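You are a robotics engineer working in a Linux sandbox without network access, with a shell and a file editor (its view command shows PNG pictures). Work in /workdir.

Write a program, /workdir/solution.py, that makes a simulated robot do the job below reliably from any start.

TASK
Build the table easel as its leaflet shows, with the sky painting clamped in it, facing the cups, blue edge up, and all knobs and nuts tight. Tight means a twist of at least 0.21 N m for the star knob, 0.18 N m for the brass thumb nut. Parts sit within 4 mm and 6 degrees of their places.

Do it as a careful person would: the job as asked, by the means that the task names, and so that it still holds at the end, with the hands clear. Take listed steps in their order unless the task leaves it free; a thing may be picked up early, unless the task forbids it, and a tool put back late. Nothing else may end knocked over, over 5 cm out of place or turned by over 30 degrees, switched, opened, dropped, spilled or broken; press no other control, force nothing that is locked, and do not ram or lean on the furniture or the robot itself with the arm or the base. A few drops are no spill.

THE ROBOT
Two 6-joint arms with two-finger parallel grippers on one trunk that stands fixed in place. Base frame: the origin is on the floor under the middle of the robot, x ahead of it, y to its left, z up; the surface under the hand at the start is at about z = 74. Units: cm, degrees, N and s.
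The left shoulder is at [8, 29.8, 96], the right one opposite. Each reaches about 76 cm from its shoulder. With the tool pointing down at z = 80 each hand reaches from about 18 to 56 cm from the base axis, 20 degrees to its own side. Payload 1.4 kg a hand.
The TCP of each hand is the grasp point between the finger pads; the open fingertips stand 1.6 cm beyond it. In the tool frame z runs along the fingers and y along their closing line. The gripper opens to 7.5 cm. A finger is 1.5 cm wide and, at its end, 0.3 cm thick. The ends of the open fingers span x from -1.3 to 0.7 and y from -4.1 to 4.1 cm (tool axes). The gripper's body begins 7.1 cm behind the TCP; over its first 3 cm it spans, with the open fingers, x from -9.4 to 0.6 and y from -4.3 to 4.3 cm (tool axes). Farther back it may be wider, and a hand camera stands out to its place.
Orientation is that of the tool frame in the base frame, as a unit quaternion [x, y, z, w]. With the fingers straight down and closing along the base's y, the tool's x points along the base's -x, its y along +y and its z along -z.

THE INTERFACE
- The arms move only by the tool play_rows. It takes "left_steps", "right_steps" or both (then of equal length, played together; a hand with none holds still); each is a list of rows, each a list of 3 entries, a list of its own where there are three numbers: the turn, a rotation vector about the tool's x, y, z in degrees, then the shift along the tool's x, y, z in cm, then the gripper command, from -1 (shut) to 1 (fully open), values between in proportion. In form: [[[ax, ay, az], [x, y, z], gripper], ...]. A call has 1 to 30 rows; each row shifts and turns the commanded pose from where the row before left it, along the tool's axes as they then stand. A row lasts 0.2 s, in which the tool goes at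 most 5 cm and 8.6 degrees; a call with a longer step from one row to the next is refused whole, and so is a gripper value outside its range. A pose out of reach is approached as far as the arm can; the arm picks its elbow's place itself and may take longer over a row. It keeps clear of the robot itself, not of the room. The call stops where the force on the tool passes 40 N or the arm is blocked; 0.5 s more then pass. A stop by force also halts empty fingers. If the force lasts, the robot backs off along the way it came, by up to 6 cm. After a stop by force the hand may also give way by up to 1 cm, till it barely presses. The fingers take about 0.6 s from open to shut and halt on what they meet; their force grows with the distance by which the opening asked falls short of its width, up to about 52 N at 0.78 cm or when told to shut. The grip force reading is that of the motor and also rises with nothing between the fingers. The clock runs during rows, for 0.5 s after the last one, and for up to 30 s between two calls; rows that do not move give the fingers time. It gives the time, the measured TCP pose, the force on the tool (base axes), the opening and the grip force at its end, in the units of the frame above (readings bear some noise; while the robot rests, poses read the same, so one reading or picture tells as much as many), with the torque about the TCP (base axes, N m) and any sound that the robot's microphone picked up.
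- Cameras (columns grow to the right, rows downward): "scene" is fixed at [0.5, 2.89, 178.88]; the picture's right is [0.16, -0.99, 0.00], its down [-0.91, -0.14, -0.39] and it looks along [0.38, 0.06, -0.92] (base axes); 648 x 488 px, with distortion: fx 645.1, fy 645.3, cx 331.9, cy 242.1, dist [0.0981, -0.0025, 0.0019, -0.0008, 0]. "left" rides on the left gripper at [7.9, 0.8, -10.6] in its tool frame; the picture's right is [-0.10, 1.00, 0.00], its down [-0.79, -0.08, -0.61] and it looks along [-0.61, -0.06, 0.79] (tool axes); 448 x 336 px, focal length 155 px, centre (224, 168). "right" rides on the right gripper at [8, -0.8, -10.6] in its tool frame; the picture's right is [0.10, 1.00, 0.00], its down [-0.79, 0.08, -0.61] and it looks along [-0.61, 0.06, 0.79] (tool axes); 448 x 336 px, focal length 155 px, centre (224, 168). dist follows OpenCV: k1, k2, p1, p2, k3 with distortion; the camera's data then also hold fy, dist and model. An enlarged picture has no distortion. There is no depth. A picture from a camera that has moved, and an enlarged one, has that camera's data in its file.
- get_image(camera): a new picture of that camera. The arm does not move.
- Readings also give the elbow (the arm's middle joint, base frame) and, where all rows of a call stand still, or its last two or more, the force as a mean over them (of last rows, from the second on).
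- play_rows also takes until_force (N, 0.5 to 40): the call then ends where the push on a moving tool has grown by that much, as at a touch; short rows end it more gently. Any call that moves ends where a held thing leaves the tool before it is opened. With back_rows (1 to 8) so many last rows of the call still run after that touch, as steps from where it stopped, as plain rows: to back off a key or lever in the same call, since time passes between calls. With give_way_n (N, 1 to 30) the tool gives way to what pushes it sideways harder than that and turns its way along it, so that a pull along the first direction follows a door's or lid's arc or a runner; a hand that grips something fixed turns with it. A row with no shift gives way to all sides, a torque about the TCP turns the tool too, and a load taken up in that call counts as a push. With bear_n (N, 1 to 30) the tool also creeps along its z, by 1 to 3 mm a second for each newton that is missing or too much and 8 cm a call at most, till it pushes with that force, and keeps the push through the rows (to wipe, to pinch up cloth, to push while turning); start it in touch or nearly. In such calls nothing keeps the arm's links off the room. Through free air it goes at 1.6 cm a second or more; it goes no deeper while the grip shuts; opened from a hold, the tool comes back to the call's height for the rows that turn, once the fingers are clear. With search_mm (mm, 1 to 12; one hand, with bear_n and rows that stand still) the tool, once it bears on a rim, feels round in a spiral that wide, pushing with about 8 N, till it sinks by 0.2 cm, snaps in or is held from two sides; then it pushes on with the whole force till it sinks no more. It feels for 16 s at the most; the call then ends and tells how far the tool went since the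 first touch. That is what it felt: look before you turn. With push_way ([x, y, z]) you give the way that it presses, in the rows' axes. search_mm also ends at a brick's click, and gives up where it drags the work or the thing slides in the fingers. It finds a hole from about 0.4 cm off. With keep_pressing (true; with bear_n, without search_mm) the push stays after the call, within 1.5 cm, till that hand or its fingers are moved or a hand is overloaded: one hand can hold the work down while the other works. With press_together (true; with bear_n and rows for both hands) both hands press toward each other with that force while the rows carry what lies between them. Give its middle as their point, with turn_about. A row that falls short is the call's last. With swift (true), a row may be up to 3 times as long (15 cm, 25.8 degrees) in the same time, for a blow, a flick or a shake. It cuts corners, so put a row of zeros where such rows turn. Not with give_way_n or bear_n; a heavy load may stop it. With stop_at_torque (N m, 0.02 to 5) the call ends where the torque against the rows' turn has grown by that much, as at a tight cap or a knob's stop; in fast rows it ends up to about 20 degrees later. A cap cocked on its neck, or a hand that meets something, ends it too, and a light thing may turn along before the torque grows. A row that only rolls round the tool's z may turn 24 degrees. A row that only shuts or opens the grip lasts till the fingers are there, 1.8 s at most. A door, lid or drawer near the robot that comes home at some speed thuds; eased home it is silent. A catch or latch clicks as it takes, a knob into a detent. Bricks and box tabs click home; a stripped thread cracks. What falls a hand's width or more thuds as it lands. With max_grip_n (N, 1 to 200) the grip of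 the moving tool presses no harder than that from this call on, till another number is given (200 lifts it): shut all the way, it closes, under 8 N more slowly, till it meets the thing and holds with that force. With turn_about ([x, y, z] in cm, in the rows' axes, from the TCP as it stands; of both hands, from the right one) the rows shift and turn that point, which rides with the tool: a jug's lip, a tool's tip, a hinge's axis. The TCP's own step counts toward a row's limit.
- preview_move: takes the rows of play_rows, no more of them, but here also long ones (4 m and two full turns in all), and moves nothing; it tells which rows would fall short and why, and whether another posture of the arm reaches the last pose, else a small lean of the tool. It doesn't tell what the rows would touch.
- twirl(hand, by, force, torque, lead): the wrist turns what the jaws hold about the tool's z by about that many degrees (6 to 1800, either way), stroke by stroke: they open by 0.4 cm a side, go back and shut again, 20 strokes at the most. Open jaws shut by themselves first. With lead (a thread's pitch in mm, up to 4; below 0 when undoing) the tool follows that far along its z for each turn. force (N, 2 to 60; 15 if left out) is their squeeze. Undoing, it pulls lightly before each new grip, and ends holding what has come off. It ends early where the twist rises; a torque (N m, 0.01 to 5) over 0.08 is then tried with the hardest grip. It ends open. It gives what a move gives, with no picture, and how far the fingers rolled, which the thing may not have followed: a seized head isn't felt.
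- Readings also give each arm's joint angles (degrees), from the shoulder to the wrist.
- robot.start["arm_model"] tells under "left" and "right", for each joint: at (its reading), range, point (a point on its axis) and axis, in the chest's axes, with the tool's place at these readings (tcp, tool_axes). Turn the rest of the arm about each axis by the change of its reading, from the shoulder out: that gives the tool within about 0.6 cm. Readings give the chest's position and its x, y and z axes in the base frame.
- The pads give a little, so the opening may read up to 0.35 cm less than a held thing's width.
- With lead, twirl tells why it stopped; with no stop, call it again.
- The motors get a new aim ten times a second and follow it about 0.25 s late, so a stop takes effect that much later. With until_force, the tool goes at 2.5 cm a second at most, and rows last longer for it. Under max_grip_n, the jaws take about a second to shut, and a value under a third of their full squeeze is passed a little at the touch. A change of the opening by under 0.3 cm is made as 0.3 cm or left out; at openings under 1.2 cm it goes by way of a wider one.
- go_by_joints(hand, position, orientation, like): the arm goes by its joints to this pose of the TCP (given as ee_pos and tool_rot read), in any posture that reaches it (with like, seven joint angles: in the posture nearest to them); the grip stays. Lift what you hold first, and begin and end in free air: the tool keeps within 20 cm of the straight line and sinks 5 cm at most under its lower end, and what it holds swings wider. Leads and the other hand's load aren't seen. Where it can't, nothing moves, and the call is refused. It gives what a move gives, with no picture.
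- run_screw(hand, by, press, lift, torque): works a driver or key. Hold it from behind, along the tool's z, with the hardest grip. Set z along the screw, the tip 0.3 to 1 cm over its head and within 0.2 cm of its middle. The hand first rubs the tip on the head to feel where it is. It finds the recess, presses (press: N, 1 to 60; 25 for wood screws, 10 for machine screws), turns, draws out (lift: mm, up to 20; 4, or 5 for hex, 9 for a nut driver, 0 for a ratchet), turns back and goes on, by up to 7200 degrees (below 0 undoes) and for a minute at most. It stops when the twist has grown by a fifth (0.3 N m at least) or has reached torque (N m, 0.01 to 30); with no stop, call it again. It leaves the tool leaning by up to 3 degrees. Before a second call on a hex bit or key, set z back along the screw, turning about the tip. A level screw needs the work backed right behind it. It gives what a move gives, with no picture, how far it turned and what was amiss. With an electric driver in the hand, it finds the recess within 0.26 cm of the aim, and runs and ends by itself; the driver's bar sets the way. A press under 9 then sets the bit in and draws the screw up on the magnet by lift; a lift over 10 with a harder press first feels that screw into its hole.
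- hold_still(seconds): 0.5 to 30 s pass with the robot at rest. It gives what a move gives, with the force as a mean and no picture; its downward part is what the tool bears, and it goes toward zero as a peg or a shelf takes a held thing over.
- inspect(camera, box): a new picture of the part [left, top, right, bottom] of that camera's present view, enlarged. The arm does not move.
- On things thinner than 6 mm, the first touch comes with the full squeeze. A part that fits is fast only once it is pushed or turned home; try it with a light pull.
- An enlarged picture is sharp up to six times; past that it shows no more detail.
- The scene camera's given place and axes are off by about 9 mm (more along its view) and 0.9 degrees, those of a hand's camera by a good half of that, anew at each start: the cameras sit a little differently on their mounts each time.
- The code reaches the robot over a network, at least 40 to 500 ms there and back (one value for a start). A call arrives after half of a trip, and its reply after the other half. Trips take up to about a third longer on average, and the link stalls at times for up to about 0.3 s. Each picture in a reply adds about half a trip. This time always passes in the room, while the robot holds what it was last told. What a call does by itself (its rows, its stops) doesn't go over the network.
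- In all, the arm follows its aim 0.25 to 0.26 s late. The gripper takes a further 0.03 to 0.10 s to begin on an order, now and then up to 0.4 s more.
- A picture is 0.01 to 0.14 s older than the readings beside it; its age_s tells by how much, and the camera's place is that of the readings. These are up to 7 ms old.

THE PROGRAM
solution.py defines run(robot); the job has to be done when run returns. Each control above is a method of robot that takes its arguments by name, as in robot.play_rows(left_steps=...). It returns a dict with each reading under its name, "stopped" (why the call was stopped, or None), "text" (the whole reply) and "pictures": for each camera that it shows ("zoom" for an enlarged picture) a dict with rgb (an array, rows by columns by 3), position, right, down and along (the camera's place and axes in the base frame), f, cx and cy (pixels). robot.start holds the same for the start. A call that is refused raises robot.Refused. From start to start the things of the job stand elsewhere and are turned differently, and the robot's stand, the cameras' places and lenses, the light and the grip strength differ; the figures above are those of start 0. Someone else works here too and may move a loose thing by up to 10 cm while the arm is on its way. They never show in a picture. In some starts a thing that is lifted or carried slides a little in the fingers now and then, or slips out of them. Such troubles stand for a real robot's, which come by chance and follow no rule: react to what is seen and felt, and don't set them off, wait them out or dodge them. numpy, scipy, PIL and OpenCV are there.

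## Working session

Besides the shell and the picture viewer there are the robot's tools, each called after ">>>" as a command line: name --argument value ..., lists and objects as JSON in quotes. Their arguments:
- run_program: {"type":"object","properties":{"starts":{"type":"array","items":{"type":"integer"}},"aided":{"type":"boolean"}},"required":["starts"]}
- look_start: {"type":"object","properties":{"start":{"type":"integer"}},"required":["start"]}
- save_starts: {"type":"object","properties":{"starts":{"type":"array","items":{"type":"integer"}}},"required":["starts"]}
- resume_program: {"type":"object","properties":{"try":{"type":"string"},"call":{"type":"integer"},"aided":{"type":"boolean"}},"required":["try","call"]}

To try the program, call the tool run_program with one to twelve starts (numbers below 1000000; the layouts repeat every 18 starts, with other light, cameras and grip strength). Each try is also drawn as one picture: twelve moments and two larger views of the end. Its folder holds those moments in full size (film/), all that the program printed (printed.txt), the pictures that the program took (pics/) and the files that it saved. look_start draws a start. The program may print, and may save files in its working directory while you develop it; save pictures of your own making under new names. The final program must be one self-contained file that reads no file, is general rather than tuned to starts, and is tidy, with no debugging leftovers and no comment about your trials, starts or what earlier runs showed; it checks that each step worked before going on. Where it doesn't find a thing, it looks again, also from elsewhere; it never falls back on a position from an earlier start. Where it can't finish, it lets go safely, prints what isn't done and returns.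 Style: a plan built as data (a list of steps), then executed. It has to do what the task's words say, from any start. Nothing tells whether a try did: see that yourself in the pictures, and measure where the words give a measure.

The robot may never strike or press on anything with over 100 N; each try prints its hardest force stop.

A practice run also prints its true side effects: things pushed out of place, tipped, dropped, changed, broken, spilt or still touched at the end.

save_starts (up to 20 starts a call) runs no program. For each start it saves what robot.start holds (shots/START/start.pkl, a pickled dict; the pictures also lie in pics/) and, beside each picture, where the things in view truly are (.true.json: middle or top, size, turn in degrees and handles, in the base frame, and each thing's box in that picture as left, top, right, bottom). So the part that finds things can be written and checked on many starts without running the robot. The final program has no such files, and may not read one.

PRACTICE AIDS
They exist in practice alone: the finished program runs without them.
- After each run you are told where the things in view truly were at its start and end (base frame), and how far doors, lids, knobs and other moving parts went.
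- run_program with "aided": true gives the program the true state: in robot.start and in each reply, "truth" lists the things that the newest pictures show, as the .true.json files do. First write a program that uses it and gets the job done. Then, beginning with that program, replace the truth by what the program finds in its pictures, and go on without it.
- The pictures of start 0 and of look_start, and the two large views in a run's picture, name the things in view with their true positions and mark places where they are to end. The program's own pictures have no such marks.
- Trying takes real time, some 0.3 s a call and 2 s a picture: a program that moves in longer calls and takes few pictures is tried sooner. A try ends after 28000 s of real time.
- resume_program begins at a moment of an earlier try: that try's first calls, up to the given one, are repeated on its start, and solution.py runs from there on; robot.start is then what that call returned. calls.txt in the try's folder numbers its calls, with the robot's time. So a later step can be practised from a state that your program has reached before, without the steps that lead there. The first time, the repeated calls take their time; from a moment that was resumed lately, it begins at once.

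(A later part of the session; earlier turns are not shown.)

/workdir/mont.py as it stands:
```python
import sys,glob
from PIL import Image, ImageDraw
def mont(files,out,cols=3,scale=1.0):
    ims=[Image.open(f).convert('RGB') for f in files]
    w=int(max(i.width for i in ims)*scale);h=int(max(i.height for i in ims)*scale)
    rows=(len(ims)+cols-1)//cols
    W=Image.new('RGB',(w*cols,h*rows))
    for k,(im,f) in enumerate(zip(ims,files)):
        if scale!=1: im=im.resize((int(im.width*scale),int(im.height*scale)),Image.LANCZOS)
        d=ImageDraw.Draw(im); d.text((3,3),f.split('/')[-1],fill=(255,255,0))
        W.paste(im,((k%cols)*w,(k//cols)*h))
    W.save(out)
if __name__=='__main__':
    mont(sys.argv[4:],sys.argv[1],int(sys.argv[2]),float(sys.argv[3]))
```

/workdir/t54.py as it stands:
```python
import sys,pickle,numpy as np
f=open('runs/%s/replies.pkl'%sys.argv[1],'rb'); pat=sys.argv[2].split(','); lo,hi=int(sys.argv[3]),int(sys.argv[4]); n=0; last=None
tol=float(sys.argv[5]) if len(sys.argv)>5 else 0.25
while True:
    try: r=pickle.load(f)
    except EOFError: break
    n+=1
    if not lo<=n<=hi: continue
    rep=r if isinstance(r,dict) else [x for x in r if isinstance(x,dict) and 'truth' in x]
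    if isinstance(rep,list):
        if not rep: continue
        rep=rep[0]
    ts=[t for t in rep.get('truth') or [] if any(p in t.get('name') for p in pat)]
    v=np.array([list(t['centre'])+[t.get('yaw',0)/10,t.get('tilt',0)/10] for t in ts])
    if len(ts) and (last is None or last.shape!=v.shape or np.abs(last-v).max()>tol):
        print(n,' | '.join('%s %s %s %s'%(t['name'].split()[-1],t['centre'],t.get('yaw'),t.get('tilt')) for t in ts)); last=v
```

```bash
cd /workdir; n=$(grep -n "STEP 20" runs/046_start201/log.txt | cut -d: -f1); tail -n +$n runs/046_start201/log.txt | grep -v study | grep -v "seek upr" | tail -n +85 | cut -c1-210 | head -48; python t54.py 046_start201 "thumb nut,upright,head rail" 1266 1410 0.15 | cut -c1-260 | head -50
```

```text
2899 #1361 align [0.16 0.13 0.16] [-0.1  0.  -0.3]
2904 #1362   play l 10  [ 43.44  11.76 105.03] F [-1.9, 0.3, -2.3] M [0.0, -0.01, 0.02] gap 2.41 
2907 #1363   play l 12  [ 43.76  11.61 104.39] F [-4.0, 2.9, 0.4] M [-0.02, -0.04, 0.04] gap 2.41 
2907 #1363 entry [-0.08 -0.06] 0.5999999999999985 1.018175989833523 [0.36 0.03 1.02] [ 0.2 -1.2  0.1]
2907 #1366 seen 1.13 [ 0.31 -0.14  1.13] [ 0.2 -1.2  0.1] [38.33 14.01 74.  ] [  0.    0.  -59.7]
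2911 #1367   play l 5  [ 43.78  11.54 105.22] F [-1.6, 1.0, -2.4] M [-0.01, -0.07, 0.04] gap 2.41 
2914 #1368   play l 10  [ 43.27  11.98 104.95] F [2.5, -0.9, 1.7] M [0.0, 0.0, 0.01] gap 2.41 
2917 #1369   play l 10  [ 43.43  11.92 104.95] F [2.4, -1.0, 2.2] M [0.01, 0.05, 0.04] gap 2.41 
2917 #1372 seen 1.6 [0.14 0.18 1.6 ] [-0.4  0.3 -0.1] [38.29 13.98 74.  ] [  0.    0.  -59.7]
2917 #1372 align [-0.1   0.17  0.15] [ 0.4  0.3 -0.1]
2921 #1373   play l 10  [ 43.31  11.8  105.21] F [-2.9, 1.1, -2.5] M [0.01, -0.03, 0.01] gap 2.41 
2924 #1374   play l 10  [ 43.05  11.8  104.81] F [3.4, -1.9, 0.9] M [0.0, 0.03, -0.02] gap 2.41 
2927 #1375   play l 10  [ 43.27  11.88 105.03] F [-1.3, 0.6, -1.3] M [0.0, 0.03, -0.01] gap 2.41 
2927 #1378 seen 1.7 [0.03 0.11 1.7 ] [-0.2 -0.2  0.1] [38.28 13.97 74.  ] [  0.    0.  -59.7]
2927 #1378 align [-0.05  0.1  -0.  ] [ 0.1 -0.2 -0.2]
2931 #1379   play l 10  [ 43.19  11.78 104.97] F [2.9, -0.6, 1.1] M [0.02, -0.01, -0.01] gap 2.41 
2935 #1380   play l 12  [ 43.11  11.89 104.05] F [4.1, -1.4, 2.0] M [0.03, 0.04, 0.0] gap 2.41 
2935 #1380 entry [-0.23 -0.27] 0.5999999999999985 0.7178154582567089 [-0.16  0.01  0.72] [0.1 0.2 0.1]
2935 #1383 seen 0.68 [-0.11  0.1   0.68] [0.  0.1 0.1] [38.31 13.98 74.  ] [  0.    0.  -59.7]
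2938 #1384   play l 1  [ 43.14  11.99 103.98] F [3.4, -1.7, 1.4] M [0.05, 0.04, 0.01] gap 3.92 heard: thud
2940 #1385   play l 7  [ 43.12  12.06 108.12] F [-3.3, 1.4, -3.5] M [-0.01, -0.04, 0.01] gap 3.92 
2940 #1388 seek nut 0.09259259259259259 0.09259259259259259
2940 #1388 seated right nut [-0.    0.05  0.68] [ 0.  0. 30.] 0.09259259259259259 0.09259259259259259 [([38.8, 13.9, 77.5], -59.0, 0), ([33.7, 9.9, 76.7], 105.0, 180), ([39.3, 20.0, 101.7], 42.0, 0)]
2940 #1391 seek nut 0.08641975308641975 0.4166666666666667
2940 #1391 seated right nut [ 0.05 -0.34 -0.51] [0.2 1.5 0. ] 0.42948717948717946 0.4166666666666667 [([38.8, 13.9, 77.5], -59.0, 0), ([33.7, 9.9, 76.7], 105.0, 180), ([39.3, 20.0, 101.7], 42.0, 0)]
2940 #1391 STEP 21 tighten right nut cpu 391 real 3574
2940 #1391 stroke left [-0.42  0.    1.89] [  0. 135.   0.] 460.0 330.0
2947 #1392   play l 1  [ 43.14  12.05 108.14] F [-2.7, 1.4, -1.0] M [-0.01, -0.04, 0.01] gap 3.92 
2951 #1393   play l 17  [ 43.4   11.15 104.62] F [2.3, -1.0, 2.3] M [-0.03, 0.04, -0.03] gap 3.92 
2957 #1396   play l 14  [ 43.91  10.63 102.96] F [-0.9, 0.4, 0.0] M [0.07, -0.05, 0.04] gap 3.92 
2959 #1397   play l 10  [ 44.01  10.54 102.87] F [0.5, -1.2, 4.0] M [0.05, 0.02, -0.03] gap 3.92 
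2959 #1398 align [-0.12 -0.09 -0.03] [-0.3 -0.2  0.2]
2961 #1399   play l 1 {'max_grip_n': 200} [ 44.02  10.63 102.92] F [1.9, -2.5, 5.7] M [-0.13, -0.02, -0.01] gap 0.41 
2963 #1400   play l 1  [ 44.    10.71 102.97] F [-0.6, -0.2, -0.7] M [0.0, 0.01, -0.01] gap 4.0 
2965 #1401   play l 6  [ 40.92   7.92 102.74] F [-2.0, 3.8, -1.5] M [0.03, -0.03, -0.05] gap 4.0 
2965 #1401 TROUBLE tighten the fingers did not close on the nut 
2965 #1401 stroke left [-0.42  0.    1.89] [  0. 135.   0.] 460.0 330.0
2966 #1402   play l 1  [ 40.92   7.91 102.74] F [-2.4, 2.2, -1.7] M [0.01, 0.01, 0.0] gap 4.0 
2968 #1403   play l 5  [ 43.85  10.61 104.7 ] F [2.9, -4.2, 3.9] M [0.05, 0.02, 0.05] gap 4.0 
2972 #1406   play l 13  [ 44.01  10.77 102.98] F [-3.1, 2.8, -3.1] M [0.03, -0.04, 0.02] gap 4.0 
2975 #1407   play l 10  [ 43.95  10.7  102.93] F [-2.6, 3.4, -1.5] M [0.02, -0.06, 0.03] gap 4.0 
2975 #1408 align [-0.18  0.05  0.03] [-0.3 -0.5  0.2]
2978 #1409   play l 10  [ 43.91  10.48 102.93] F [-3.2, 2.5, -1.3] M [0.05, -0.08, 0.0] gap 4.0 
2980 #1410   play l 1 {'max_grip_n': 200} [ 43.89  10.57 102.92] F [0.5, 0.3, 2.4] M [0.02, 0.05, 0.0] gap 0.41 
2981 #1411   play l 1  [ 43.87  10.53 102.94] F [-2.0, 2.9, -1.3] M [0.04, -0.01, 0.0] gap 4.03 
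2983 #1412   play l 7  [ 40.67   7.9  102.66] F [-3.8, 4.2, -2.7] M [0.01, -0.08, -0.01] gap 4.03 
2983 #1412 TROUBLE tighten the fingers did not close on the nut 
2990 #1413   play l 30  [  6.66  60.86 107.69] F [-0.7, 3.6, 3.1] M [-0.03, 0.04, 0.0] gap 4.03 
1266 upright [39.4, 20.1, 89.1] -59.0 0 | upright [44.5, 11.5, 89.1] -59.0 1 | rail [41.8, 15.8, 100.4] -59.0 0 | nut [34.5, -1.1, 79.0] 0.0 0 | nut [39.3, 20.1, 101.7] 42.0 0
1268 upright [39.4, 20.1, 89.1] -59.0 0 | upright [44.5, 11.5, 89.1] -59.0 1 | rail [41.8, 15.8, 100.4] -59.0 0 | nut [44.0, 11.6, 104.9] 16.0 1 | nut [39.3, 20.1, 101.7] 42.0 0
1272 upright [39.4, 20.1, 89.1] -59.0 0 | upright [44.5, 11.5, 89.1] -59.0 1 | rail [41.8, 15.8, 100.4] -59.0 0 | nut [44.0, 11.5, 104.1] 16.0 2 | nut [39.3, 20.1, 101.7] 42.0 0
1276 upright [39.4, 20.1, 89.1] -59.0 0 | upright [44.5, 11.5, 89.1] -59.0 1 | rail [41.8, 15.8, 100.4] -59.0 0 | nut [44.0, 11.4, 103.5] 16.0 1 | nut [39.3, 20.1, 101.7] 42.0 0
1277 upright [39.4, 20.1, 89.1] -59.0 0 | upright [44.5, 11.5, 89.1] -59.0 1 | rail [41.8, 15.8, 100.4] -59.0 0 | nut [44.0, 11.6, 103.3] 16.0 2 | nut [39.3, 20.1, 101.7] 42.0 0
1278 upright [39.4, 20.1, 89.1] -59.0 0 | upright [44.5, 11.5, 89.1] -59.0 1 | rail [41.8, 15.8, 100.4] -59.0 0 | nut [43.9, 11.5, 103.5] 16.0 1 | nut [39.3, 20.1, 101.7] 42.0 0
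1282 upright [39.4, 20.1, 89.1] -59.0 0 | upright [44.5, 11.5, 89.1] -59.0 1 | rail [41.8, 15.8, 100.4] -59.0 0 | nut [44.0, 11.8, 103.7] 16.0 1 | nut [39.3, 20.1, 101.7] 42.0 0
1283 upright [39.4, 20.1, 89.1] -59.0 0 | upright [44.5, 11.5, 89.1] -59.0 1 | rail [41.8, 15.8, 100.4] -59.0 0 | nut [43.8, 11.9, 103.5] 16.0 1 | nut [39.3, 20.1, 101.7] 42.0 0
1287 upright [39.4, 20.1, 89.1] -59.0 0 | upright [44.5, 11.5, 89.1] -59.0 1 | rail [41.8, 15.8, 100.4] -59.0 0 | nut [43.8, 11.7, 103.4] 16.0 1 | nut [39.3, 20.1, 101.7] 42.0 0
1288 upright [39.5, 20.1, 89.1] -59.0 0 | upright [44.6, 11.5, 89.1] -59.0 0 | rail [42.0, 15.8, 100.4] -59.0 0 | nut [44.2, 11.7, 102.9] 16.0 1 | nut [39.6, 20.1, 101.8] 42.0 0
1292 upright [39.4, 20.1, 89.1] -59.0 0 | upright [44.5, 11.5, 89.1] -59.0 0 | rail [41.8, 15.8, 100.4] -59.0 0 | nut [44.1, 11.7, 103.4] 16.0 1 | nut [39.3, 20.0, 101.7] 42.0 0
1293 upright [39.4, 20.1, 89.1] -59.0 0 | upright [44.5, 11.5, 89.1] -59.0 0 | rail [41.8, 15.8, 100.4] -59.0 0 | nut [43.9, 11.8, 103.5] 16.0 2 | nut [39.3, 20.0, 101.7] 42.0 0
1297 upright [39.4, 20.1, 89.1] -59.0 0 | upright [44.5, 11.5, 89.1] -59.0 0 | rail [41.8, 15.8, 100.4] -59.0 0 | nut [43.6, 11.8, 103.2] 16.0 2 | nut [39.3, 20.0, 101.7] 42.0 0
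1299 upright [39.4, 20.1, 89.1] -59.0 0 | upright [44.5, 11.5, 89.1] -59.0 0 | rail [41.8, 15.8, 100.4] -59.0 0 | nut [43.8, 11.7, 103.4] 16.0 1 | nut [39.3, 20.0, 101.7] 42.0 0
1304 upright [39.4, 20.1, 89.1] -59.0 0 | upright [44.5, 11.5, 89.1] -59.0 0 | rail [41.8, 15.8, 100.4] -59.0 0 | nut [44.1, 11.8, 102.9] 16.0 1 | nut [39.4, 20.1, 101.7] 42.0 0
1308 upright [39.4, 20.1, 89.1] -59.0 0 | upright [44.5, 11.5, 89.1] -59.0 0 | rail [41.8, 15.8, 100.4] -59.0 0 | nut [44.1, 11.8, 103.9] 16.0 1 | nut [39.3, 20.1, 101.7] 42.0 0
1309 upright [39.4, 20.1, 89.1] -59.0 0 | upright [44.5, 11.5, 89.1] -59.0 0 | rail [41.8, 15.8, 100.4] -59.0 0 | nut [43.8, 11.8, 103.5] 15.0 2 | nut [39.3, 20.1, 101.7] 42.0 0
1311 upright [39.4, 20.1, 89.1] -59.0 0 | upright [44.5, 11.5, 89.1] -59.0 0 | rail [41.8, 15.8, 100.4] -59.0 0 | nut [44.0, 11.8, 103.5] 16.0 1 | nut [39.3, 20.1, 101.7] 42.0 0
1315 upright [39.4, 20.1, 89.1] -59.0 0 | upright [44.5, 11.5, 89.1] -59.0 0 | rail [41.8, 15.8, 100.4] -59.0 0 | nut [43.8, 11.8, 103.4] 16.0 1 | nut [39.3, 20.1, 101.7] 42.0 0
1319 upright [39.5, 20.1, 89.1] -59.0 0 | upright [44.6, 11.5, 89.1] -59.0 0 | rail [42.0, 15.8, 100.4] -59.0 0 | nut [44.2, 11.9, 102.9] 16.0 0 | nut [39.5, 20.1, 101.7] 42.0 0
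1323 upright [39.4, 20.1, 89.1] -59.0 0 | upright [44.5, 11.5, 89.1] -59.0 0 | rail [41.8, 15.8, 100.4] -59.0 0 | nut [44.3, 11.8, 103.6] 16.0 1 | nut [39.3, 20.1, 101.7] 42.0 0
1324 upright [39.4, 20.1, 89.1] -59.0 0 | upright [44.5, 11.5, 89.1] -59.0 0 | rail [41.8, 15.8, 100.4] -59.0 0 | nut [44.0, 11.9, 103.4] 16.0 1 | nut [39.3, 20.1, 101.7] 42.0 0
1328 upright [39.4, 20.1, 89.1] -59.0 0 | upright [44.5, 11.5, 89.1] -59.0 0 | rail [41.8, 15.8, 100.4] -59.0 0 | nut [43.8, 11.6, 103.4] 16.0 1 | nut [39.3, 20.1, 101.7] 42.0 0
1332 upright [39.4, 20.1, 89.1] -59.0 0 | upright [44.5, 11.5, 89.1] -59.0 0 | rail [41.8, 15.8, 100.4] -59.0 0 | nut [43.6, 11.8, 103.3] 16.0 2 | nut [39.3, 20.1, 101.7] 42.0 0
1333 upright [39.4, 20.1, 89.1] -59.0 0 | upright [44.5, 11.5, 89.1] -59.0 0 | rail [41.8, 15.8, 100.4] -59.0 0 | nut [43.8, 11.9, 103.5] 16.0 1 | nut [39.3, 20.1, 101.7] 42.0 0
1334 upright [39.5, 20.1, 89.1] -59.0 0 | upright [44.6, 11.5, 89.1] -59.0 0 | rail [42.0, 15.8, 100.4] -59.0 0 | nut [44.3, 11.8, 102.9] 16.0 1 | nut [39.5, 20.1, 101.7] 42.0 0
1338 upright [39.4, 20.1, 89.1] -59.0 0 | upright [44.5, 11.5, 89.1] -59.0 0 | rail [41.8, 15.8, 100.4] -59.0 0 | nut [44.5, 11.7, 103.8] 16.0 1 | nut [39.4, 20.1, 101.7] 42.0 0
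1339 upright [39.4, 20.1, 89.1] -59.0 0 | upright [44.5, 11.5, 89.1] -59.0 0 | rail [41.8, 15.8, 100.4] -59.0 0 | nut [44.0, 12.0, 103.4] 16.0 1 | nut [39.4, 20.1, 101.7] 42.0 0
1347 upright [39.4, 20.1, 89.1] -59.0 0 | upright [44.6, 11.5, 89.1] -59.0 0 | rail [41.9, 15.8, 100.4] -59.0 0 | nut [44.3, 11.8, 103.0] 16.0 1 | nut [39.4, 20.1, 101.7] 42.0 0
1351 upright [39.4, 20.1, 89.1] -59.0 0 | upright [44.5, 11.5, 89.1] -59.0 0 | rail [41.8, 15.8, 100.4] -59.0 0 | nut [44.5, 11.8, 103.8] 16.0 0 | nut [39.3, 20.1, 101.7] 42.0 0
1352 upright [39.4, 20.1, 89.1] -59.0 0 | upright [44.5, 11.5, 89.1] -59.0 0 | rail [41.8, 15.8, 100.4] -59.0 0 | nut [44.1, 11.9, 103.6] 16.0 1 | nut [39.3, 20.1, 101.7] 42.0 0
1353 upright [39.4, 20.1, 89.1] -59.0 0 | upright [44.5, 11.5, 89.1] -59.0 0 | rail [41.8, 15.8, 100.4] -59.0 0 | nut [44.0, 11.9, 103.4] 16.0 1 | nut [39.3, 20.1, 101.7] 42.0 0
1357 upright [39.4, 20.1, 89.1] -59.0 0 | upright [44.5, 11.5, 89.1] -59.0 0 | rail [41.8, 15.8, 100.4] -59.0 0 | nut [44.0, 11.8, 103.6] 16.0 1 | nut [39.3, 20.1, 101.7] 42.0 0
1358 upright [39.4, 20.1, 89.1] -59.0 0 | upright [44.5, 11.5, 89.1] -59.0 0 | rail [41.8, 15.8, 100.4] -59.0 0 | nut [43.8, 12.0, 103.3] 15.0 1 | nut [39.3, 20.1, 101.7] 42.0 0
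1363 upright [39.4, 20.1, 89.1] -59.0 0 | upright [44.5, 11.5, 89.1] -59.0 0 | rail [41.8, 15.8, 100.4] -59.0 0 | nut [43.8, 11.7, 103.5] 16.0 1 | nut [39.3, 20.1, 101.7] 42.0 0
1364 upright [39.5, 20.1, 89.1] -59.0 0 | upright [44.6, 11.5, 89.1] -59.0 0 | rail [42.0, 15.8, 100.4] -59.0 0 | nut [44.2, 11.6, 102.9] 16.0 1 | nut [39.5, 20.1, 101.7] 42.0 0
1368 upright [39.4, 20.1, 89.1] -59.0 0 | upright [44.5, 11.5, 89.1] -59.0 0 | rail [41.8, 15.8, 100.4] -59.0 0 | nut [44.2, 11.5, 103.7] 16.0 1 | nut [39.3, 20.0, 101.7] 42.0 0
1369 upright [39.4, 20.1, 89.1] -59.0 0 | upright [44.5, 11.5, 89.1] -59.0 0 | rail [41.8, 15.8, 100.4] -59.0 0 | nut [43.6, 11.9, 103.4] 15.0 1 | nut [39.3, 20.0, 101.7] 42.0 0
1370 upright [39.4, 20.1, 89.1] -59.0 0 | upright [44.5, 11.5, 89.1] -59.0 0 | rail [41.8, 15.8, 100.4] -59.0 0 | nut [43.8, 11.8, 103.4] 15.0 1 | nut [39.3, 20.0, 101.7] 42.0 0
1374 upright [39.4, 20.1, 89.1] -59.0 0 | upright [44.5, 11.5, 89.1] -59.0 0 | rail [41.8, 15.8, 100.4] -59.0 0 | nut [43.7, 11.8, 103.7] 16.0 1 | nut [39.3, 20.0, 101.7] 42.0 0
1375 upright [39.4, 20.1, 89.1] -59.0 0 | upright [44.5, 11.5, 89.1] -59.0 0 | rail [41.8, 15.8, 100.4] -59.0 0 | nut [43.4, 11.7, 103.2] 16.0 1 | nut [39.3, 20.0, 101.7] 42.0 0
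1376 upright [39.4, 20.1, 89.1] -59.0 0 | upright [44.5, 11.5, 89.1] -59.0 0 | rail [41.8, 15.8, 100.4] -59.0 0 | nut [43.6, 11.8, 103.5] 16.0 1 | nut [39.3, 20.0, 101.7] 42.0 0
1381 upright [39.4, 20.1, 89.1] -59.0 0 | upright [44.5, 11.5, 89.1] -59.0 0 | rail [41.8, 15.7, 100.4] -59.0 0 | nut [43.5, 11.9, 102.5] 16.0 1 | nut [39.3, 20.0, 101.7] 42.0 0
1385 upright [39.4, 20.1, 89.1] -59.0 0 | upright [44.5, 11.5, 89.1] -59.0 1 | rail [41.8, 15.7, 100.4] -59.0 0 | nut [37.2, 9.4, 77.0] 60.0 19 | nut [39.3, 20.0, 101.7] 42.0 0
1386 upright [39.4, 20.1, 89.1] -59.0 0 | upright [44.5, 11.5, 89.1] -59.0 1 | rail [41.8, 15.7, 100.4] -59.0 0 | nut [33.7, 9.9, 76.7] 105.0 180 | nut [39.3, 20.0, 101.7] 42.0 0
```

```bash
cd /workdir; cat src/c_parts.py; cat ent.py; for r in 043 045 046; do python ent.py "nut" $r; done 2>&1 | cut -c1-200 | head -80
```

```text
# Each part's origin is the middle of its underside, x runs along it and its front is -y.
BOARD, BEAM, SOCKET = 2.0, 3.6, 3.6
STUD_X, STUD_Y, STUD_TOP = 10.0, 3.75, 7.0
POST_X, POST_TOP, POST_TIP, CROSS_HOLE = 5.0, 23.8, 26.2, 5.2
PEG_SHANK, PEG_LENGTH = 2.6, 4.9
WELL_X, WELL_Y, WELL_DEPTH = 7.0, -4.0, 1.0
LEDGE, LEDGE_Y, CLAMP_Y = 2.2, 1.1, 1.0


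def part_shapes():
    base = Shape().block(both(12.5), both(7.25), (0.05, BOARD - 0.03))
    beam = Shape().block(both(12), both(2), (0, BEAM))
    ledge = Shape().bar(both(10.5), [(2.8, 0), (2.8, LEDGE), (-1.8, LEDGE), (-1.8, 3.97), (-2.8, 3.97), (-2.8, 0)])
    ledge.box(both(10.5), both(2.8), (0, LEDGE)).box(both(10.5), (-2.8, -1.8), (0, 3.97))
    clamp = Shape().bar(both(7.5), [(2.9, 0), (2.9, 2.3), (-2.9, 2.3), (-2.9, 0), (-2.25, 0), (-2.25, 0.7), (2.25, 0.7), (2.25, 0)])
    clamp.box(both(7.5), both(2.9), (0.7, 2.3)).box(both(7.5), (-2.9, -2.25), (0, 0.7)).box(both(7.5), (2.25, 2.9), (0, 0.7))
    rail = Shape().block(both(6.8), both(1.2), (0, 1.2))
    post = Shape().block(both(0.9), both(0.9), (0.23, 22.9)).frame(both(0.6), both(0.6), POST_TOP).frame(both(0.76), both(0.76), 0)
    for taper in (((0.9, 0.23), (0.76, 0)), ((0.9, 22.9), (0.6, POST_TOP))):
        post.solid([(a * w, b * w, z) for a in (-1, 1) for b in (-1, 1) for w, z in taper])
    post.barrel(0, 0, (POST_TOP, POST_TIP - 0.1), 0.3).ring((0, 0, POST_TIP - 0.1), 0.28)
    for k in (-1, 1):
        base.barrel(k * STUD_X, STUD_Y, (BOARD, STUD_TOP - 0.15), 0.39).ring((k * STUD_X, STUD_Y, STUD_TOP - 0.15), 0.37)
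        base.ring((k * WELL_X, WELL_Y, BOARD - 0.03), 2.12)
        beam.ring((k * STUD_X, 0, BEAM), 0.5).frame(both(0.93, k * POST_X), both(0.93), BEAM)
        ledge.frame(both(0.93, k * POST_X), both(0.93, LEDGE_Y), LEDGE)
        clamp.frame(both(0.93, k * POST_X), both(0.93, CLAMP_Y), 2.3)
        rail.ring((k * POST_X, 0, 1.2), 0.56)
        post.ring((0, k * 0.9, CROSS_HOLE), 0.41, X, Z)
        for j in (-1, 1):
            post.line((k * 0.9, j * 0.9, 22.9), (k * 0.6, j * 0.6, POST_TOP))
    peg = Shape().barrel(0, 0, (0, 0.25), 0.27, 0.39).barrel(0, 0, (0.25, PEG_SHANK), 0.39).ring((0, 0, 0.01), 0.27)
    peg.barrel(0, 0, (PEG_SHANK, PEG_LENGTH - 0.05), 0.7).ring((0, 0, PEG_SHANK), 0.7).ring((0, 0, PEG_LENGTH - 0.04), 0.66)
    cup = Shape().barrel(0, 0, (0, 3.3), 2.04, 2.07).ring((0, 0, 3.36), 2.17).ring((0, 0, 0.03), 2.04)
    nut = Shape().barrel(0, 0, (0.6, 1.4), 1.28).barrel(0, 0, (0, 0.6), 0.73)
    nut.ring((0, 0, 0.6), 1.28).ring((0, 0, 1.4), 1.28).ring((0, 0, 1.5), 0.31)
    knob = Shape().barrel(0, 0, (0.48, 1.45), 1.5).barrel(0, 0, (0, 0.48), 0.8)
    knob.ring((0, 0, 0.48), 1.5).ring((0, 0, 1.5), 1.47).ring((0, 0, 1.5), 0.4)
    painting = Shape().block(both(8.97), both(0.89), (0, 12.97))
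    return {"base": base, "beam": beam, "knob": knob, "upright": post, "peg": peg, "ledge": ledge,
            "painting": painting, "clamp": clamp, "rail": rail, "nut": nut, "cup": cup}


SHAPES = part_shapes()
HOLDER_FLOOR = 0.8
HOLDER = Shape().box(both(4), both(3.2), (-HOLDER_FLOOR, 0)).box(both(4), both(2), (0, 2.5))
CROSS_RINGS = Shape().ring((0, -0.9, CROSS_HOLE), 0.41, X, Z).ring((0, 0.9, CROSS_HOLE), 0.41, X, Z)
CROSS_RINGS.box(both(0.4), both(0.4), both(0.4, CROSS_HOLE))


def finger_shape(way):
    """One finger in the tool's axes, its pad at y = 0."""
    def piece(*corners):
        return shape.solid([(x, way * y, z) for x, ys, z in corners for y in ys])

    shape = Shape()
    shape.line(*[(x, way * y, z) for x, y, z in ((0.74, 2.28, -5.0), (0.72, 0.75, -1.29), (0.7, 0.27, 1.46), (0.62, 0.04, 1.55),
                                                 (-0.34, 0, 1.36), (-1.59, 0.01, 0.08), (-4.66, 0.21, -3.3))])
    piece((0.7, (0, 0.28), 1.55), (-0.35, (0, 0.25), 1.4), (0.72, (0, 0.75), -1.3), (-2.85, (0.1, 0.6), -1.3))
    piece((0.72, (0, 0.75), -1.3), (-2.85, (0.1, 0.6), -1.3), (0.74, (0.2, 2.2), -4.6), (-6.2, (0.2, 2.0), -4.6))
    piece((0.75, (0.2, 2.7), -4.6), (-9.5, (0.2, 2.7), -4.6), (0.75, (-0.5, 2.7), -7.1), (-9.5, (-0.5, 2.7), -7.1))
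    return shape


def hand_shape():
    hand = Shape().box((-9.4, 0.75), both(4.3), (-9.0, -5.7)).box((-9.4, -6.8), both(1.7), (-11.6, -9.0))
    return hand.cylinder(-HAND[0], 0, (-19.5, -9.0), (3.1, 3.1), 10)


def lens_shape(mount):
    """The hand's camera and its boom, in the tool's axes."""
    cube = apply(mount, list(itertools.product(both(1.3), both(1.3), (-2.8, -0.3))))
    return Shape().solid(cube).solid([apply(mount, (0, 0, -1.6)) * (k, k, 1) + (0, y, z) for k in (0, 1)
                                      for y in both(0.7) for z in both(0.7)])


FINGERS = {way: finger_shape(way) for way in (-1, 1)}
HAND_SHAPE = hand_shape()
LIMBS = [Shape().cylinder(0, 0, (-14, -2.6), (5, 5), 8).cylinder(0, 0, (-2.6, 4.5), (6.6, 6.6), 12),
         Shape().box(both(3), both(3.2), (0, 20)).box(both(3.8), both(4.2), (18, 30.2)),
         Shape().box((-3.5, 6), both(4.2), (-3.5, 9.5)).box((5, 24.5), both(3), (3, 9)),
         Shape().box((-3, 6), both(3.8), (-3.2, 3.2)).box((3, 10.3), both(3.2), (-10.6, -2)),
         Shape().box(both(3.2), both(3.2), (-3, 3))]
FRONT = 16.25
STAND = Shape().box((-14, FRONT), both(43.3), (79.5, 85.8)).cylinder(-4.4, 0.6, (83, 150), (4.5, 4.5), 8)
STAND.line((FRONT, -43, 79.5), (FRONT, 43, 79.5)).line((8, -43.3, 85.8), (FRONT, -43.3, 85.8), (FRONT, 43.3, 85.8), (8, 43.3, 85.8))
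import sys,re,glob
for run in sys.argv[2:]:
  for d in sorted(glob.glob('/workdir/runs/%s*'%run)):
    L=[l.rstrip() for l in open(d+'/log.txt') if '  study' not in l and '  play' not in l and ' align ' not in l]
    on=False
    for i,l in enumerate(L):
        if 'STEP' in l:
            on=re.search(sys.argv[1],l)
            if on: print(d[-11:],l[:60])
        if not on: continue
        g=lambda s:re.sub(r'\s+',' ',' '.join(re.findall(r'\[[^\]]*\]',s)[:2]))
        if 'choose' in l or 'TROUBLE' in l or 'snug' in l: print('   ',l[:110])
        if ' entry ' in l:
            b=[x for x in L[:i] if ' seen ' in x][-1]; m=re.findall(r'\[[^\]]*\]',l)
            print('    ',l.split()[1],'trial',m[0],'pre',g(b),'| read',re.sub(r'\s+',' ',m[1]),'| post',g(L[i+1]))
        if ' seated ' in l: print('     last',g([x for x in L[:i] if ' seen ' in x][-1]),'seated',g(l), l.split()[0])
43_start163 1793 #811 STEP 18 mount left nut cpu 291 real 2190
    1793 #811 choose nut 0.6 left 1
     #843 trial [-0.14 -0.15] pre [0.02 0.07 1.71] [ 0. -0. 0.4] | read [0.11 0.04 0.74] | post [0.01 0.04 0.76] [-0.1 -1.2 0.2]
     last [0.01 0.04 0.76] [-0.1 -1.2 0.2] seated [-0.08 -0.05 0.73] [ 0.5 -0.6 45. ] 1863
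43_start163 1863 #851 STEP 19 tighten left nut cpu 301 real 2271
43_start163 2106 #968 STEP 20 mount right nut cpu 309 real 2560
    2106 #968 choose nut 1.7 right 2
    2132 #977 TROUBLE mount the right hand falls short
    2132 #977 choose nut 4.0 right 2
     #1014 trial [ 0.08 -0.18] pre [ 0.06 -0.1 1.61] [ 0. -0.1 -0.1] | read [-0.01 -0.02 0.73] | post 
     last [ 0.01 -0.01 0.79] [-0.4 0.1 -0.2] seated [ 0.07 -0.92 0.79] [ 1. -1. 120.1] 2210
43_start163 2210 #1022 STEP 21 tighten right nut cpu 320 real 2650
43_start171 1988 #810 STEP 18 mount left nut cpu 280 real 2192
    1988 #810 choose nut 0.6 left 1
     #841 trial [ 0.05 -0.19] pre [-0. -0.03 1.61] [-0.1 -0. -0.4] | read [0.09 0.03 0.65] | post [ 0.16 -0.01 0.69] [-0.2 -1.3 0.1]
     last [ 0.16 -0.01 0.69] [-0.2 -1.3 0.1] seated [ 0.03 -0.05 0.7 ] [ 0.4 -0.6 105. ] 2069
43_start171 2069 #849 STEP 19 tighten left nut cpu 287 real 2268
43_start171 2366 #979 STEP 20 mount right nut cpu 296 real 2579
    2366 #979 choose nut 0.9 right 1
     #1019 trial [ 0.2  -0.02] pre [0.03 0.02 1.83] [-0.1 -0.3 -0.5] | read [-0.07 -0.03 0.78] | post [-0.09 -0.05 0.84] [-0.3 1.6 -0.3]
     last [-0.26 0. 0.81] [-0.2 -0.6 -0.2] seated [-0.03 -0.02 0.67] [ -0.2 1. -180. ] 2473
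43_start171 2473 #1031 STEP 21 tighten right nut cpu 307 real 2679
43_start174 1653 #837 STEP 18 mount left nut cpu 233 real 1873
    1653 #837 choose nut 0.6 left 1
     #873 trial [-0.16 -0.12] pre [ 0.05 -0.07 1.69] [0. 0. 0.2] | read [0.15 0.1 0.69] | post [0.13 0.03 0.72] [ 0.2 -1. 0.1]
     last [0.13 0.03 0.72] [ 0.2 -1. 0.1] seated [-0.01 -0.01 0.69] [ 0.7 -0.4 30. ] 1719
43_start174 1719 #881 STEP 19 tighten left nut cpu 244 real 1940
43_start174 1953 #998 STEP 20 mount right nut cpu 254 real 2237
    1953 #998 choose nut 0.6 left 1
     #1030 trial [-0.18 -0.1 ] pre [-0.03 0.13 1.78] [-0.1 -0. 0.2] | read [0.42 0.03 1.22] | post 
     #1050 trial [-0.26 -0.14] pre [0.1 0.13 1.77] [-0.1 0.1 0.3] | read [0.45 0.15 1.16] | post 
     #1066 trial [-0.18 -0.1 ] pre [0.04 0.08 1.64] [-0.2 -0. -0. ] | read [0.56 0.08 1.16] | post 
     #1085 trial [-0.15 -0.2 ] pre [0.14 0.09 1.76] [ 0.2 -0.2 0.1] | read [0.42 0.02 1.11] | post 
     #1101 trial [-0.25 -0.02] pre [ 0.66 -0.03 1.75] [ 0.1 0.1 -0.1] | read [ 0.21 -0.03 0.59] | post 
     last [ 0.3 -0.1 0.63] [-0. -1. 0.3] seated [0.1 0.1 0.64] [ 0.7 -0.3 30. ] 2128
43_start174 2128 #1109 STEP 21 tighten right nut cpu 284 real 2465
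43_start176 1844 #847 STEP 18 mount left nut cpu 346 real 2160
    1844 #847 choose nut 0.6 left 1
     #882 trial [-0.16 -0.13] pre [0.11 0.04 1.56] [-0. 0. 0.1] | read [0.56 0.04 1.24] | post [ 0.36 -0.13 1.35] [ 0. -1.9 0.5]
     #900 trial [-0.23 -0.19] pre [0.05 0.13 1.7 ] [-0.1 0.2 0.1] | read [0.18 0.05 0.71] | post [0.15 0. 0.75] [ 0.2 -1. 0.2]
     last [0.15 0. 0.75] [ 0.2 -1. 0.2] seated [-0.02 0.01 0.69] [ 0.9 -0.6 45. ] 1948
43_start176 1948 #908 STEP 19 tighten left nut cpu 359 real 2288
43_start176 2182 #1023 STEP 20 mount right nut cpu 367 real 2577
    2182 #1023 choose nut 0.7 right 1
     #1058 trial [ 0.08 -0.18] pre [0.05 0.1 1.94] [ 0. 0.2 -0.1] | read [ 0.12 -0.02 0.75] | post [0.09 0. 0.77] [-0.2 -0.9 -0.1]
     last [0.09 0. 0.77] [-0.2 -0.9 -0.1] seated [0.02 0.04 0.81] [ -0.4 0.8 105. ] 2257
43_start176 2257 #1066 STEP 21 tighten right nut cpu 374 real 2648
43_start177 1779 #900 STEP 18 mount left nut cpu 280 real 2086
    1779 #900 choose nut 0.6 left 1
     #932 trial [-0.14 -0.15] pre [-0.23 -0.1 1.83] [0. 0.1 0.1] | read [0.04 0.06 0.68] | post [0.19 0. 0.69] [ 0.1 -1.3 -0.2]
     last [0.19 0. 0.69] [ 0.1 -1.3 -0.2] seated [0.07 0.05 0.62] [ 0.9 -0.7 45. ] 1838
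43_start177 1838 #940 STEP 19 tighten left nut cpu 288 real 2158
43_start177 2078 #1068 STEP 20 mount right nut cpu 297 real 2479
    2078 #1068 choose nut 1.2 left 2
     #1106 trial [-0.15 -0.13] pre [-0.06 -0.13 1.63] [-0. 0.3 -0. ] | read [0.51 0. 1.34] | post [ 0.41 -0.09 1.42] [ 0.1 -2.3 0.3]
     #1126 trial [-0.23 -0.19] pre [-0.02 -0.1 1.58] [-0.1 -0. -0.3] | read [ 0.37 -0.03 1.25] | post [ 0.36 -0.04 1.4 ] [ 0. -1.7 0.5]
     #1144 trial [-0.15 -0.13] pre [-0.02 -0.13 1.61] [ 0.1 0.2 -0.1] | read [-0.02 -0.1 0.69] | post [-0.16 -0.03 0.77] [-0.1 0.8 0.3]
     last [-0.16 -0.03 0.77] [-0.1 0.8 0.3] seated [0.14 0.09 0.66] [-1.6 0.8 45. ] 2209
43_start177 2209 #1152 STEP 21 tighten right nut cpu 311 real 2624
45_start180 1694 #720 STEP 18 mount left nut cpu 224 real 1726
    1694 #720 choose nut 0.9 left 1
     #751 trial [-0.18 -0.09] pre [0.05 0.01 1.64] [-0.1 0.1 -0.1] | read [0.65 0.31 1.37] | post [0.43 0.12 1.45] [ 1. -2.3 0. ]
     #767 trial [-0.27 -0.14] pre [0.13 0.06 1.65] [-0.1 0.1 -0.2] | read [-0.02 -0.02 0.76] | post [0.09 0.13 0.84] [ 0.1 -0.7 0.6]
     last [-0.11 0.01 0.85] [ 0.1 -0.6 0.5] seated [ 0.06 -0.01 0.79] [ 0.1 -0.1 -0. ] 1809
45_start180 1809 #779 STEP 19 tighten left nut cpu 236 real 1830
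45_start180 2223 #1001 STEP 20 mount right nut cpu 251 real 2215
    2223 #1001 choose nut 0.9 left 1
     #1026 trial [-0.19 -0.07] pre [0. 0.01 1.69] [ 0.1 -0. -0.1] | read [ 0.17 -0.06 0.71] | post [ 0.35 -0.03 0.72] [ 0.1 -1.2 -0. ]
     last [ 0.35 -0.03 0.72] [ 0.1 -1.2 -0. ] seated [0.13 0.06 0.75] [ 0.6 -0.3 30. ] 2289
45_start180 2289 #1034 STEP 21 tighten right nut cpu 257 real 2273
45_start187 1638 #812 STEP 18 mount left nut cpu 218 real 1673
    1638 #812 choose nut 0.6 left 1
     #843 trial [-0.17 -0.11] pre [-0.06 -0.09 1.68] [-0.1 0.1 -0. ] | read [0.07 0.09 0.61] | post [0.13 0.01 0.7 ] [ 0.2 -1. 0.1]
     last [0.13 0.01 0.7 ] [ 0.2 -1. 0.1] seated [-0.01 -0.06 0.72] [ 0.2 -0.1 30. ] 1696
45_start187 1696 #851 STEP 19 tighten left nut cpu 225 real 1719
45_start187 1944 #1001 STEP 20 mount right nut cpu 237 real 1971
    1944 #1001 choose nut 1.4 left 2
     #1027 trial [-0.18 -0.08] pre [-0. 0.04 1.61] [ 0.1 0.2 -0.1] | read [0.04 0.14 0.65] | post [ 0.17 -0.02 0.66] [-0. -1.6 -0.4]
     last [ 0.17 -0.02 0.66] [-0. -1.6 -0.4] seated [-0. -0. 0.64] [ 0.6 -0.4 30. ] 1995
45_start187 1995 #1035 STEP 21 tighten right nut cpu 243 real 2015
```

```bash
cd /workdir; grep study runs/046_start201/log.txt | awk '{split($2,a,"#"); if (a[2]>=1266 && a[2]<=1392) print}' | cut -c1-220 | head -24;  grep study runs/046_start201/log.txt | awk '{split($2,a,"#"); if (a[2]>=1376 && a[2]<=1392) print}' | cut -c1-220
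```

```text
2757 #1266   study 349 base 0.84/239 beam 0.90/111 ledge 0.85/107 painting 1.00/36 cup 0.97/32 cup 0.86/36 knob 0.76/34 peg 1.00/22 nut 0.95/110
2764 #1270   study 350 base 1.00/132 ledge 0.77/84 clamp 0.99/163 upright 0.55/92 rail 0.98/322 painting 0.33/21 cup 0.85/34 cup 0.91/44 nut 0.37/57 nut 0.94/108
2764 #1270   study 351 upright 0.67/89
2769 #1274   study 352 base 0.99/144 ledge 0.73/86 clamp 0.97/169 upright 0.63/90 rail 0.96/333 painting 0.23/22 cup 0.79/33 cup 0.88/43 nut 0.32/65 nut 0.96/107
2769 #1274   study 353 upright 0.78/87
2779 #1280   study 354 base 0.99/154 ledge 0.72/86 clamp 0.97/169 upright 0.52/89 rail 0.96/330 painting 0.28/25 cup 0.79/34 cup 0.80/44 nut 0.27/73 nut 0.94/106
2779 #1280   study 355 upright 0.69/91
2787 #1285   study 356 base 0.99/148 ledge 0.74/96 clamp 0.98/176 upright 0.11/9 upright 0.84/89 rail 0.96/336 painting 0.19/26 cup 0.82/34 cup 0.84/43 nut 0.34/85 nut 0.96/106
2787 #1285   study 357 upright 0.30/10
2795 #1290   study 358 base 1.00/149 ledge 0.73/83 clamp 0.98/177 upright 0.78/64 rail 0.98/331 painting 0.74/27 cup 0.86/35 cup 0.85/47 nut 0.38/93 nut 0.97/109
2795 #1290   study 359 upright 0.48/21
2802 #1295   study 360 base 0.99/152 ledge 0.79/98 clamp 0.97/175 upright 0.20/5 upright 0.70/89 rail 0.95/338 painting 0.20/25 cup 0.88/32 cup 0.81/43 nut 0.30/83 nut 0.98/109
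2802 #1295   study 361 
2812 #1301   study 362 base 0.99/151 ledge 0.74/90 clamp 0.97/175 upright 0.29/7 upright 0.76/89 rail 0.96/336 painting 0.38/26 cup 0.91/32 cup 0.91/43 nut 0.35/85 nut 0.96/108
2812 #1301   study 363 upright 0.11/9
2820 #1306   study 364 base 1.00/143 ledge 0.70/87 clamp 0.98/175 upright 0.00/0 upright 0.81/59 rail 0.98/325 painting 0.92/26 cup 0.82/34 cup 0.83/46 nut 0.96/82 nut 0.96/107
2820 #1306   study 365 
2832 #1313   study 366 base 1.00/135 ledge 0.68/97 clamp 0.97/174 upright 0.80/85 rail 0.96/340 painting 0.79/24 cup 0.76/34 cup 0.82/44 nut 0.97/71 nut 0.92/107
2837 #1317   study 367 base 0.99/147 ledge 0.78/96 clamp 0.98/175 upright 0.71/77 rail 0.97/331 painting 0.84/25 cup 0.82/33 cup 0.82/44 nut 0.95/79 nut 0.96/108
2837 #1317   study 368 
2842 #1321   study 369 base 0.99/145 ledge 0.68/106 clamp 0.97/174 upright 0.77/62 rail 0.97/327 painting 0.93/27 cup 0.88/34 cup 0.85/46 nut 0.96/85 nut 0.96/107
2842 #1321   study 370 upright 0.11/9
2849 #1326   study 371 base 0.90/141 ledge 0.75/102 clamp 0.97/174 upright 0.85/87 rail 0.96/333 painting 0.88/24 cup 0.88/34 cup 0.86/44 nut 0.97/73 nut 0.96/107
2854 #1330   study 372 base 0.97/142 ledge 0.71/92 clamp 0.98/175 upright 0.72/80 rail 0.97/337 painting 0.92/26 cup 0.85/34 cup 0.84/45 nut 0.95/74 nut 0.93/107
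2927 #1378   study 388 base 0.95/145 ledge 0.70/92 clamp 0.98/178 upright 0.38/16 upright 0.73/89 rail 0.97/333 painting 1.00/26 cup 0.91/33 cup 0.91/44 nut 0.98/85 nut 0.94/107
2927 #1378   study 389 upright 0.00/0
2935 #1383   study 390 base 0.98/160 ledge 0.70/92 clamp 0.97/187 upright 0.43/14 upright 0.78/51 rail 0.96/302 painting 0.94/31 cup 0.82/33 cup 0.91/43 nut 0.98/106 nut 0.94/108
2935 #1383   study 391 upright 1.00/8
2940 #1388   study 392 base 0.98/130 ledge 0.73/73 clamp 0.99/134 upright 0.65/49 rail 0.99/248 painting 0.83/18 cup 0.82/33 cup 0.98/42 nut 0.95/42 nut 0.12/157 robot 1.00/51 robot 1.00/59
2940 #1388   study 393 nut 0.34/149
2940 #1391   study 394 base 0.99/135 ledge 0.69/72 clamp 0.98/136 upright 0.66/44 rail 0.97/224 painting 0.83/18 cup 0.79/33 cup 0.98/42 nut 0.92/39 nut 0.22/159 robot 1.00/51 robot 1.00/56
2940 #1391   study 395 nut 0.42/151
```

```bash
cd /workdir; python mont.py tmp/m.png 1 0.9 runs/046_start201/v356.jpg runs/046_start201/v366.jpg runs/046_start201/v390.jpg
```

```text
(no output)
```

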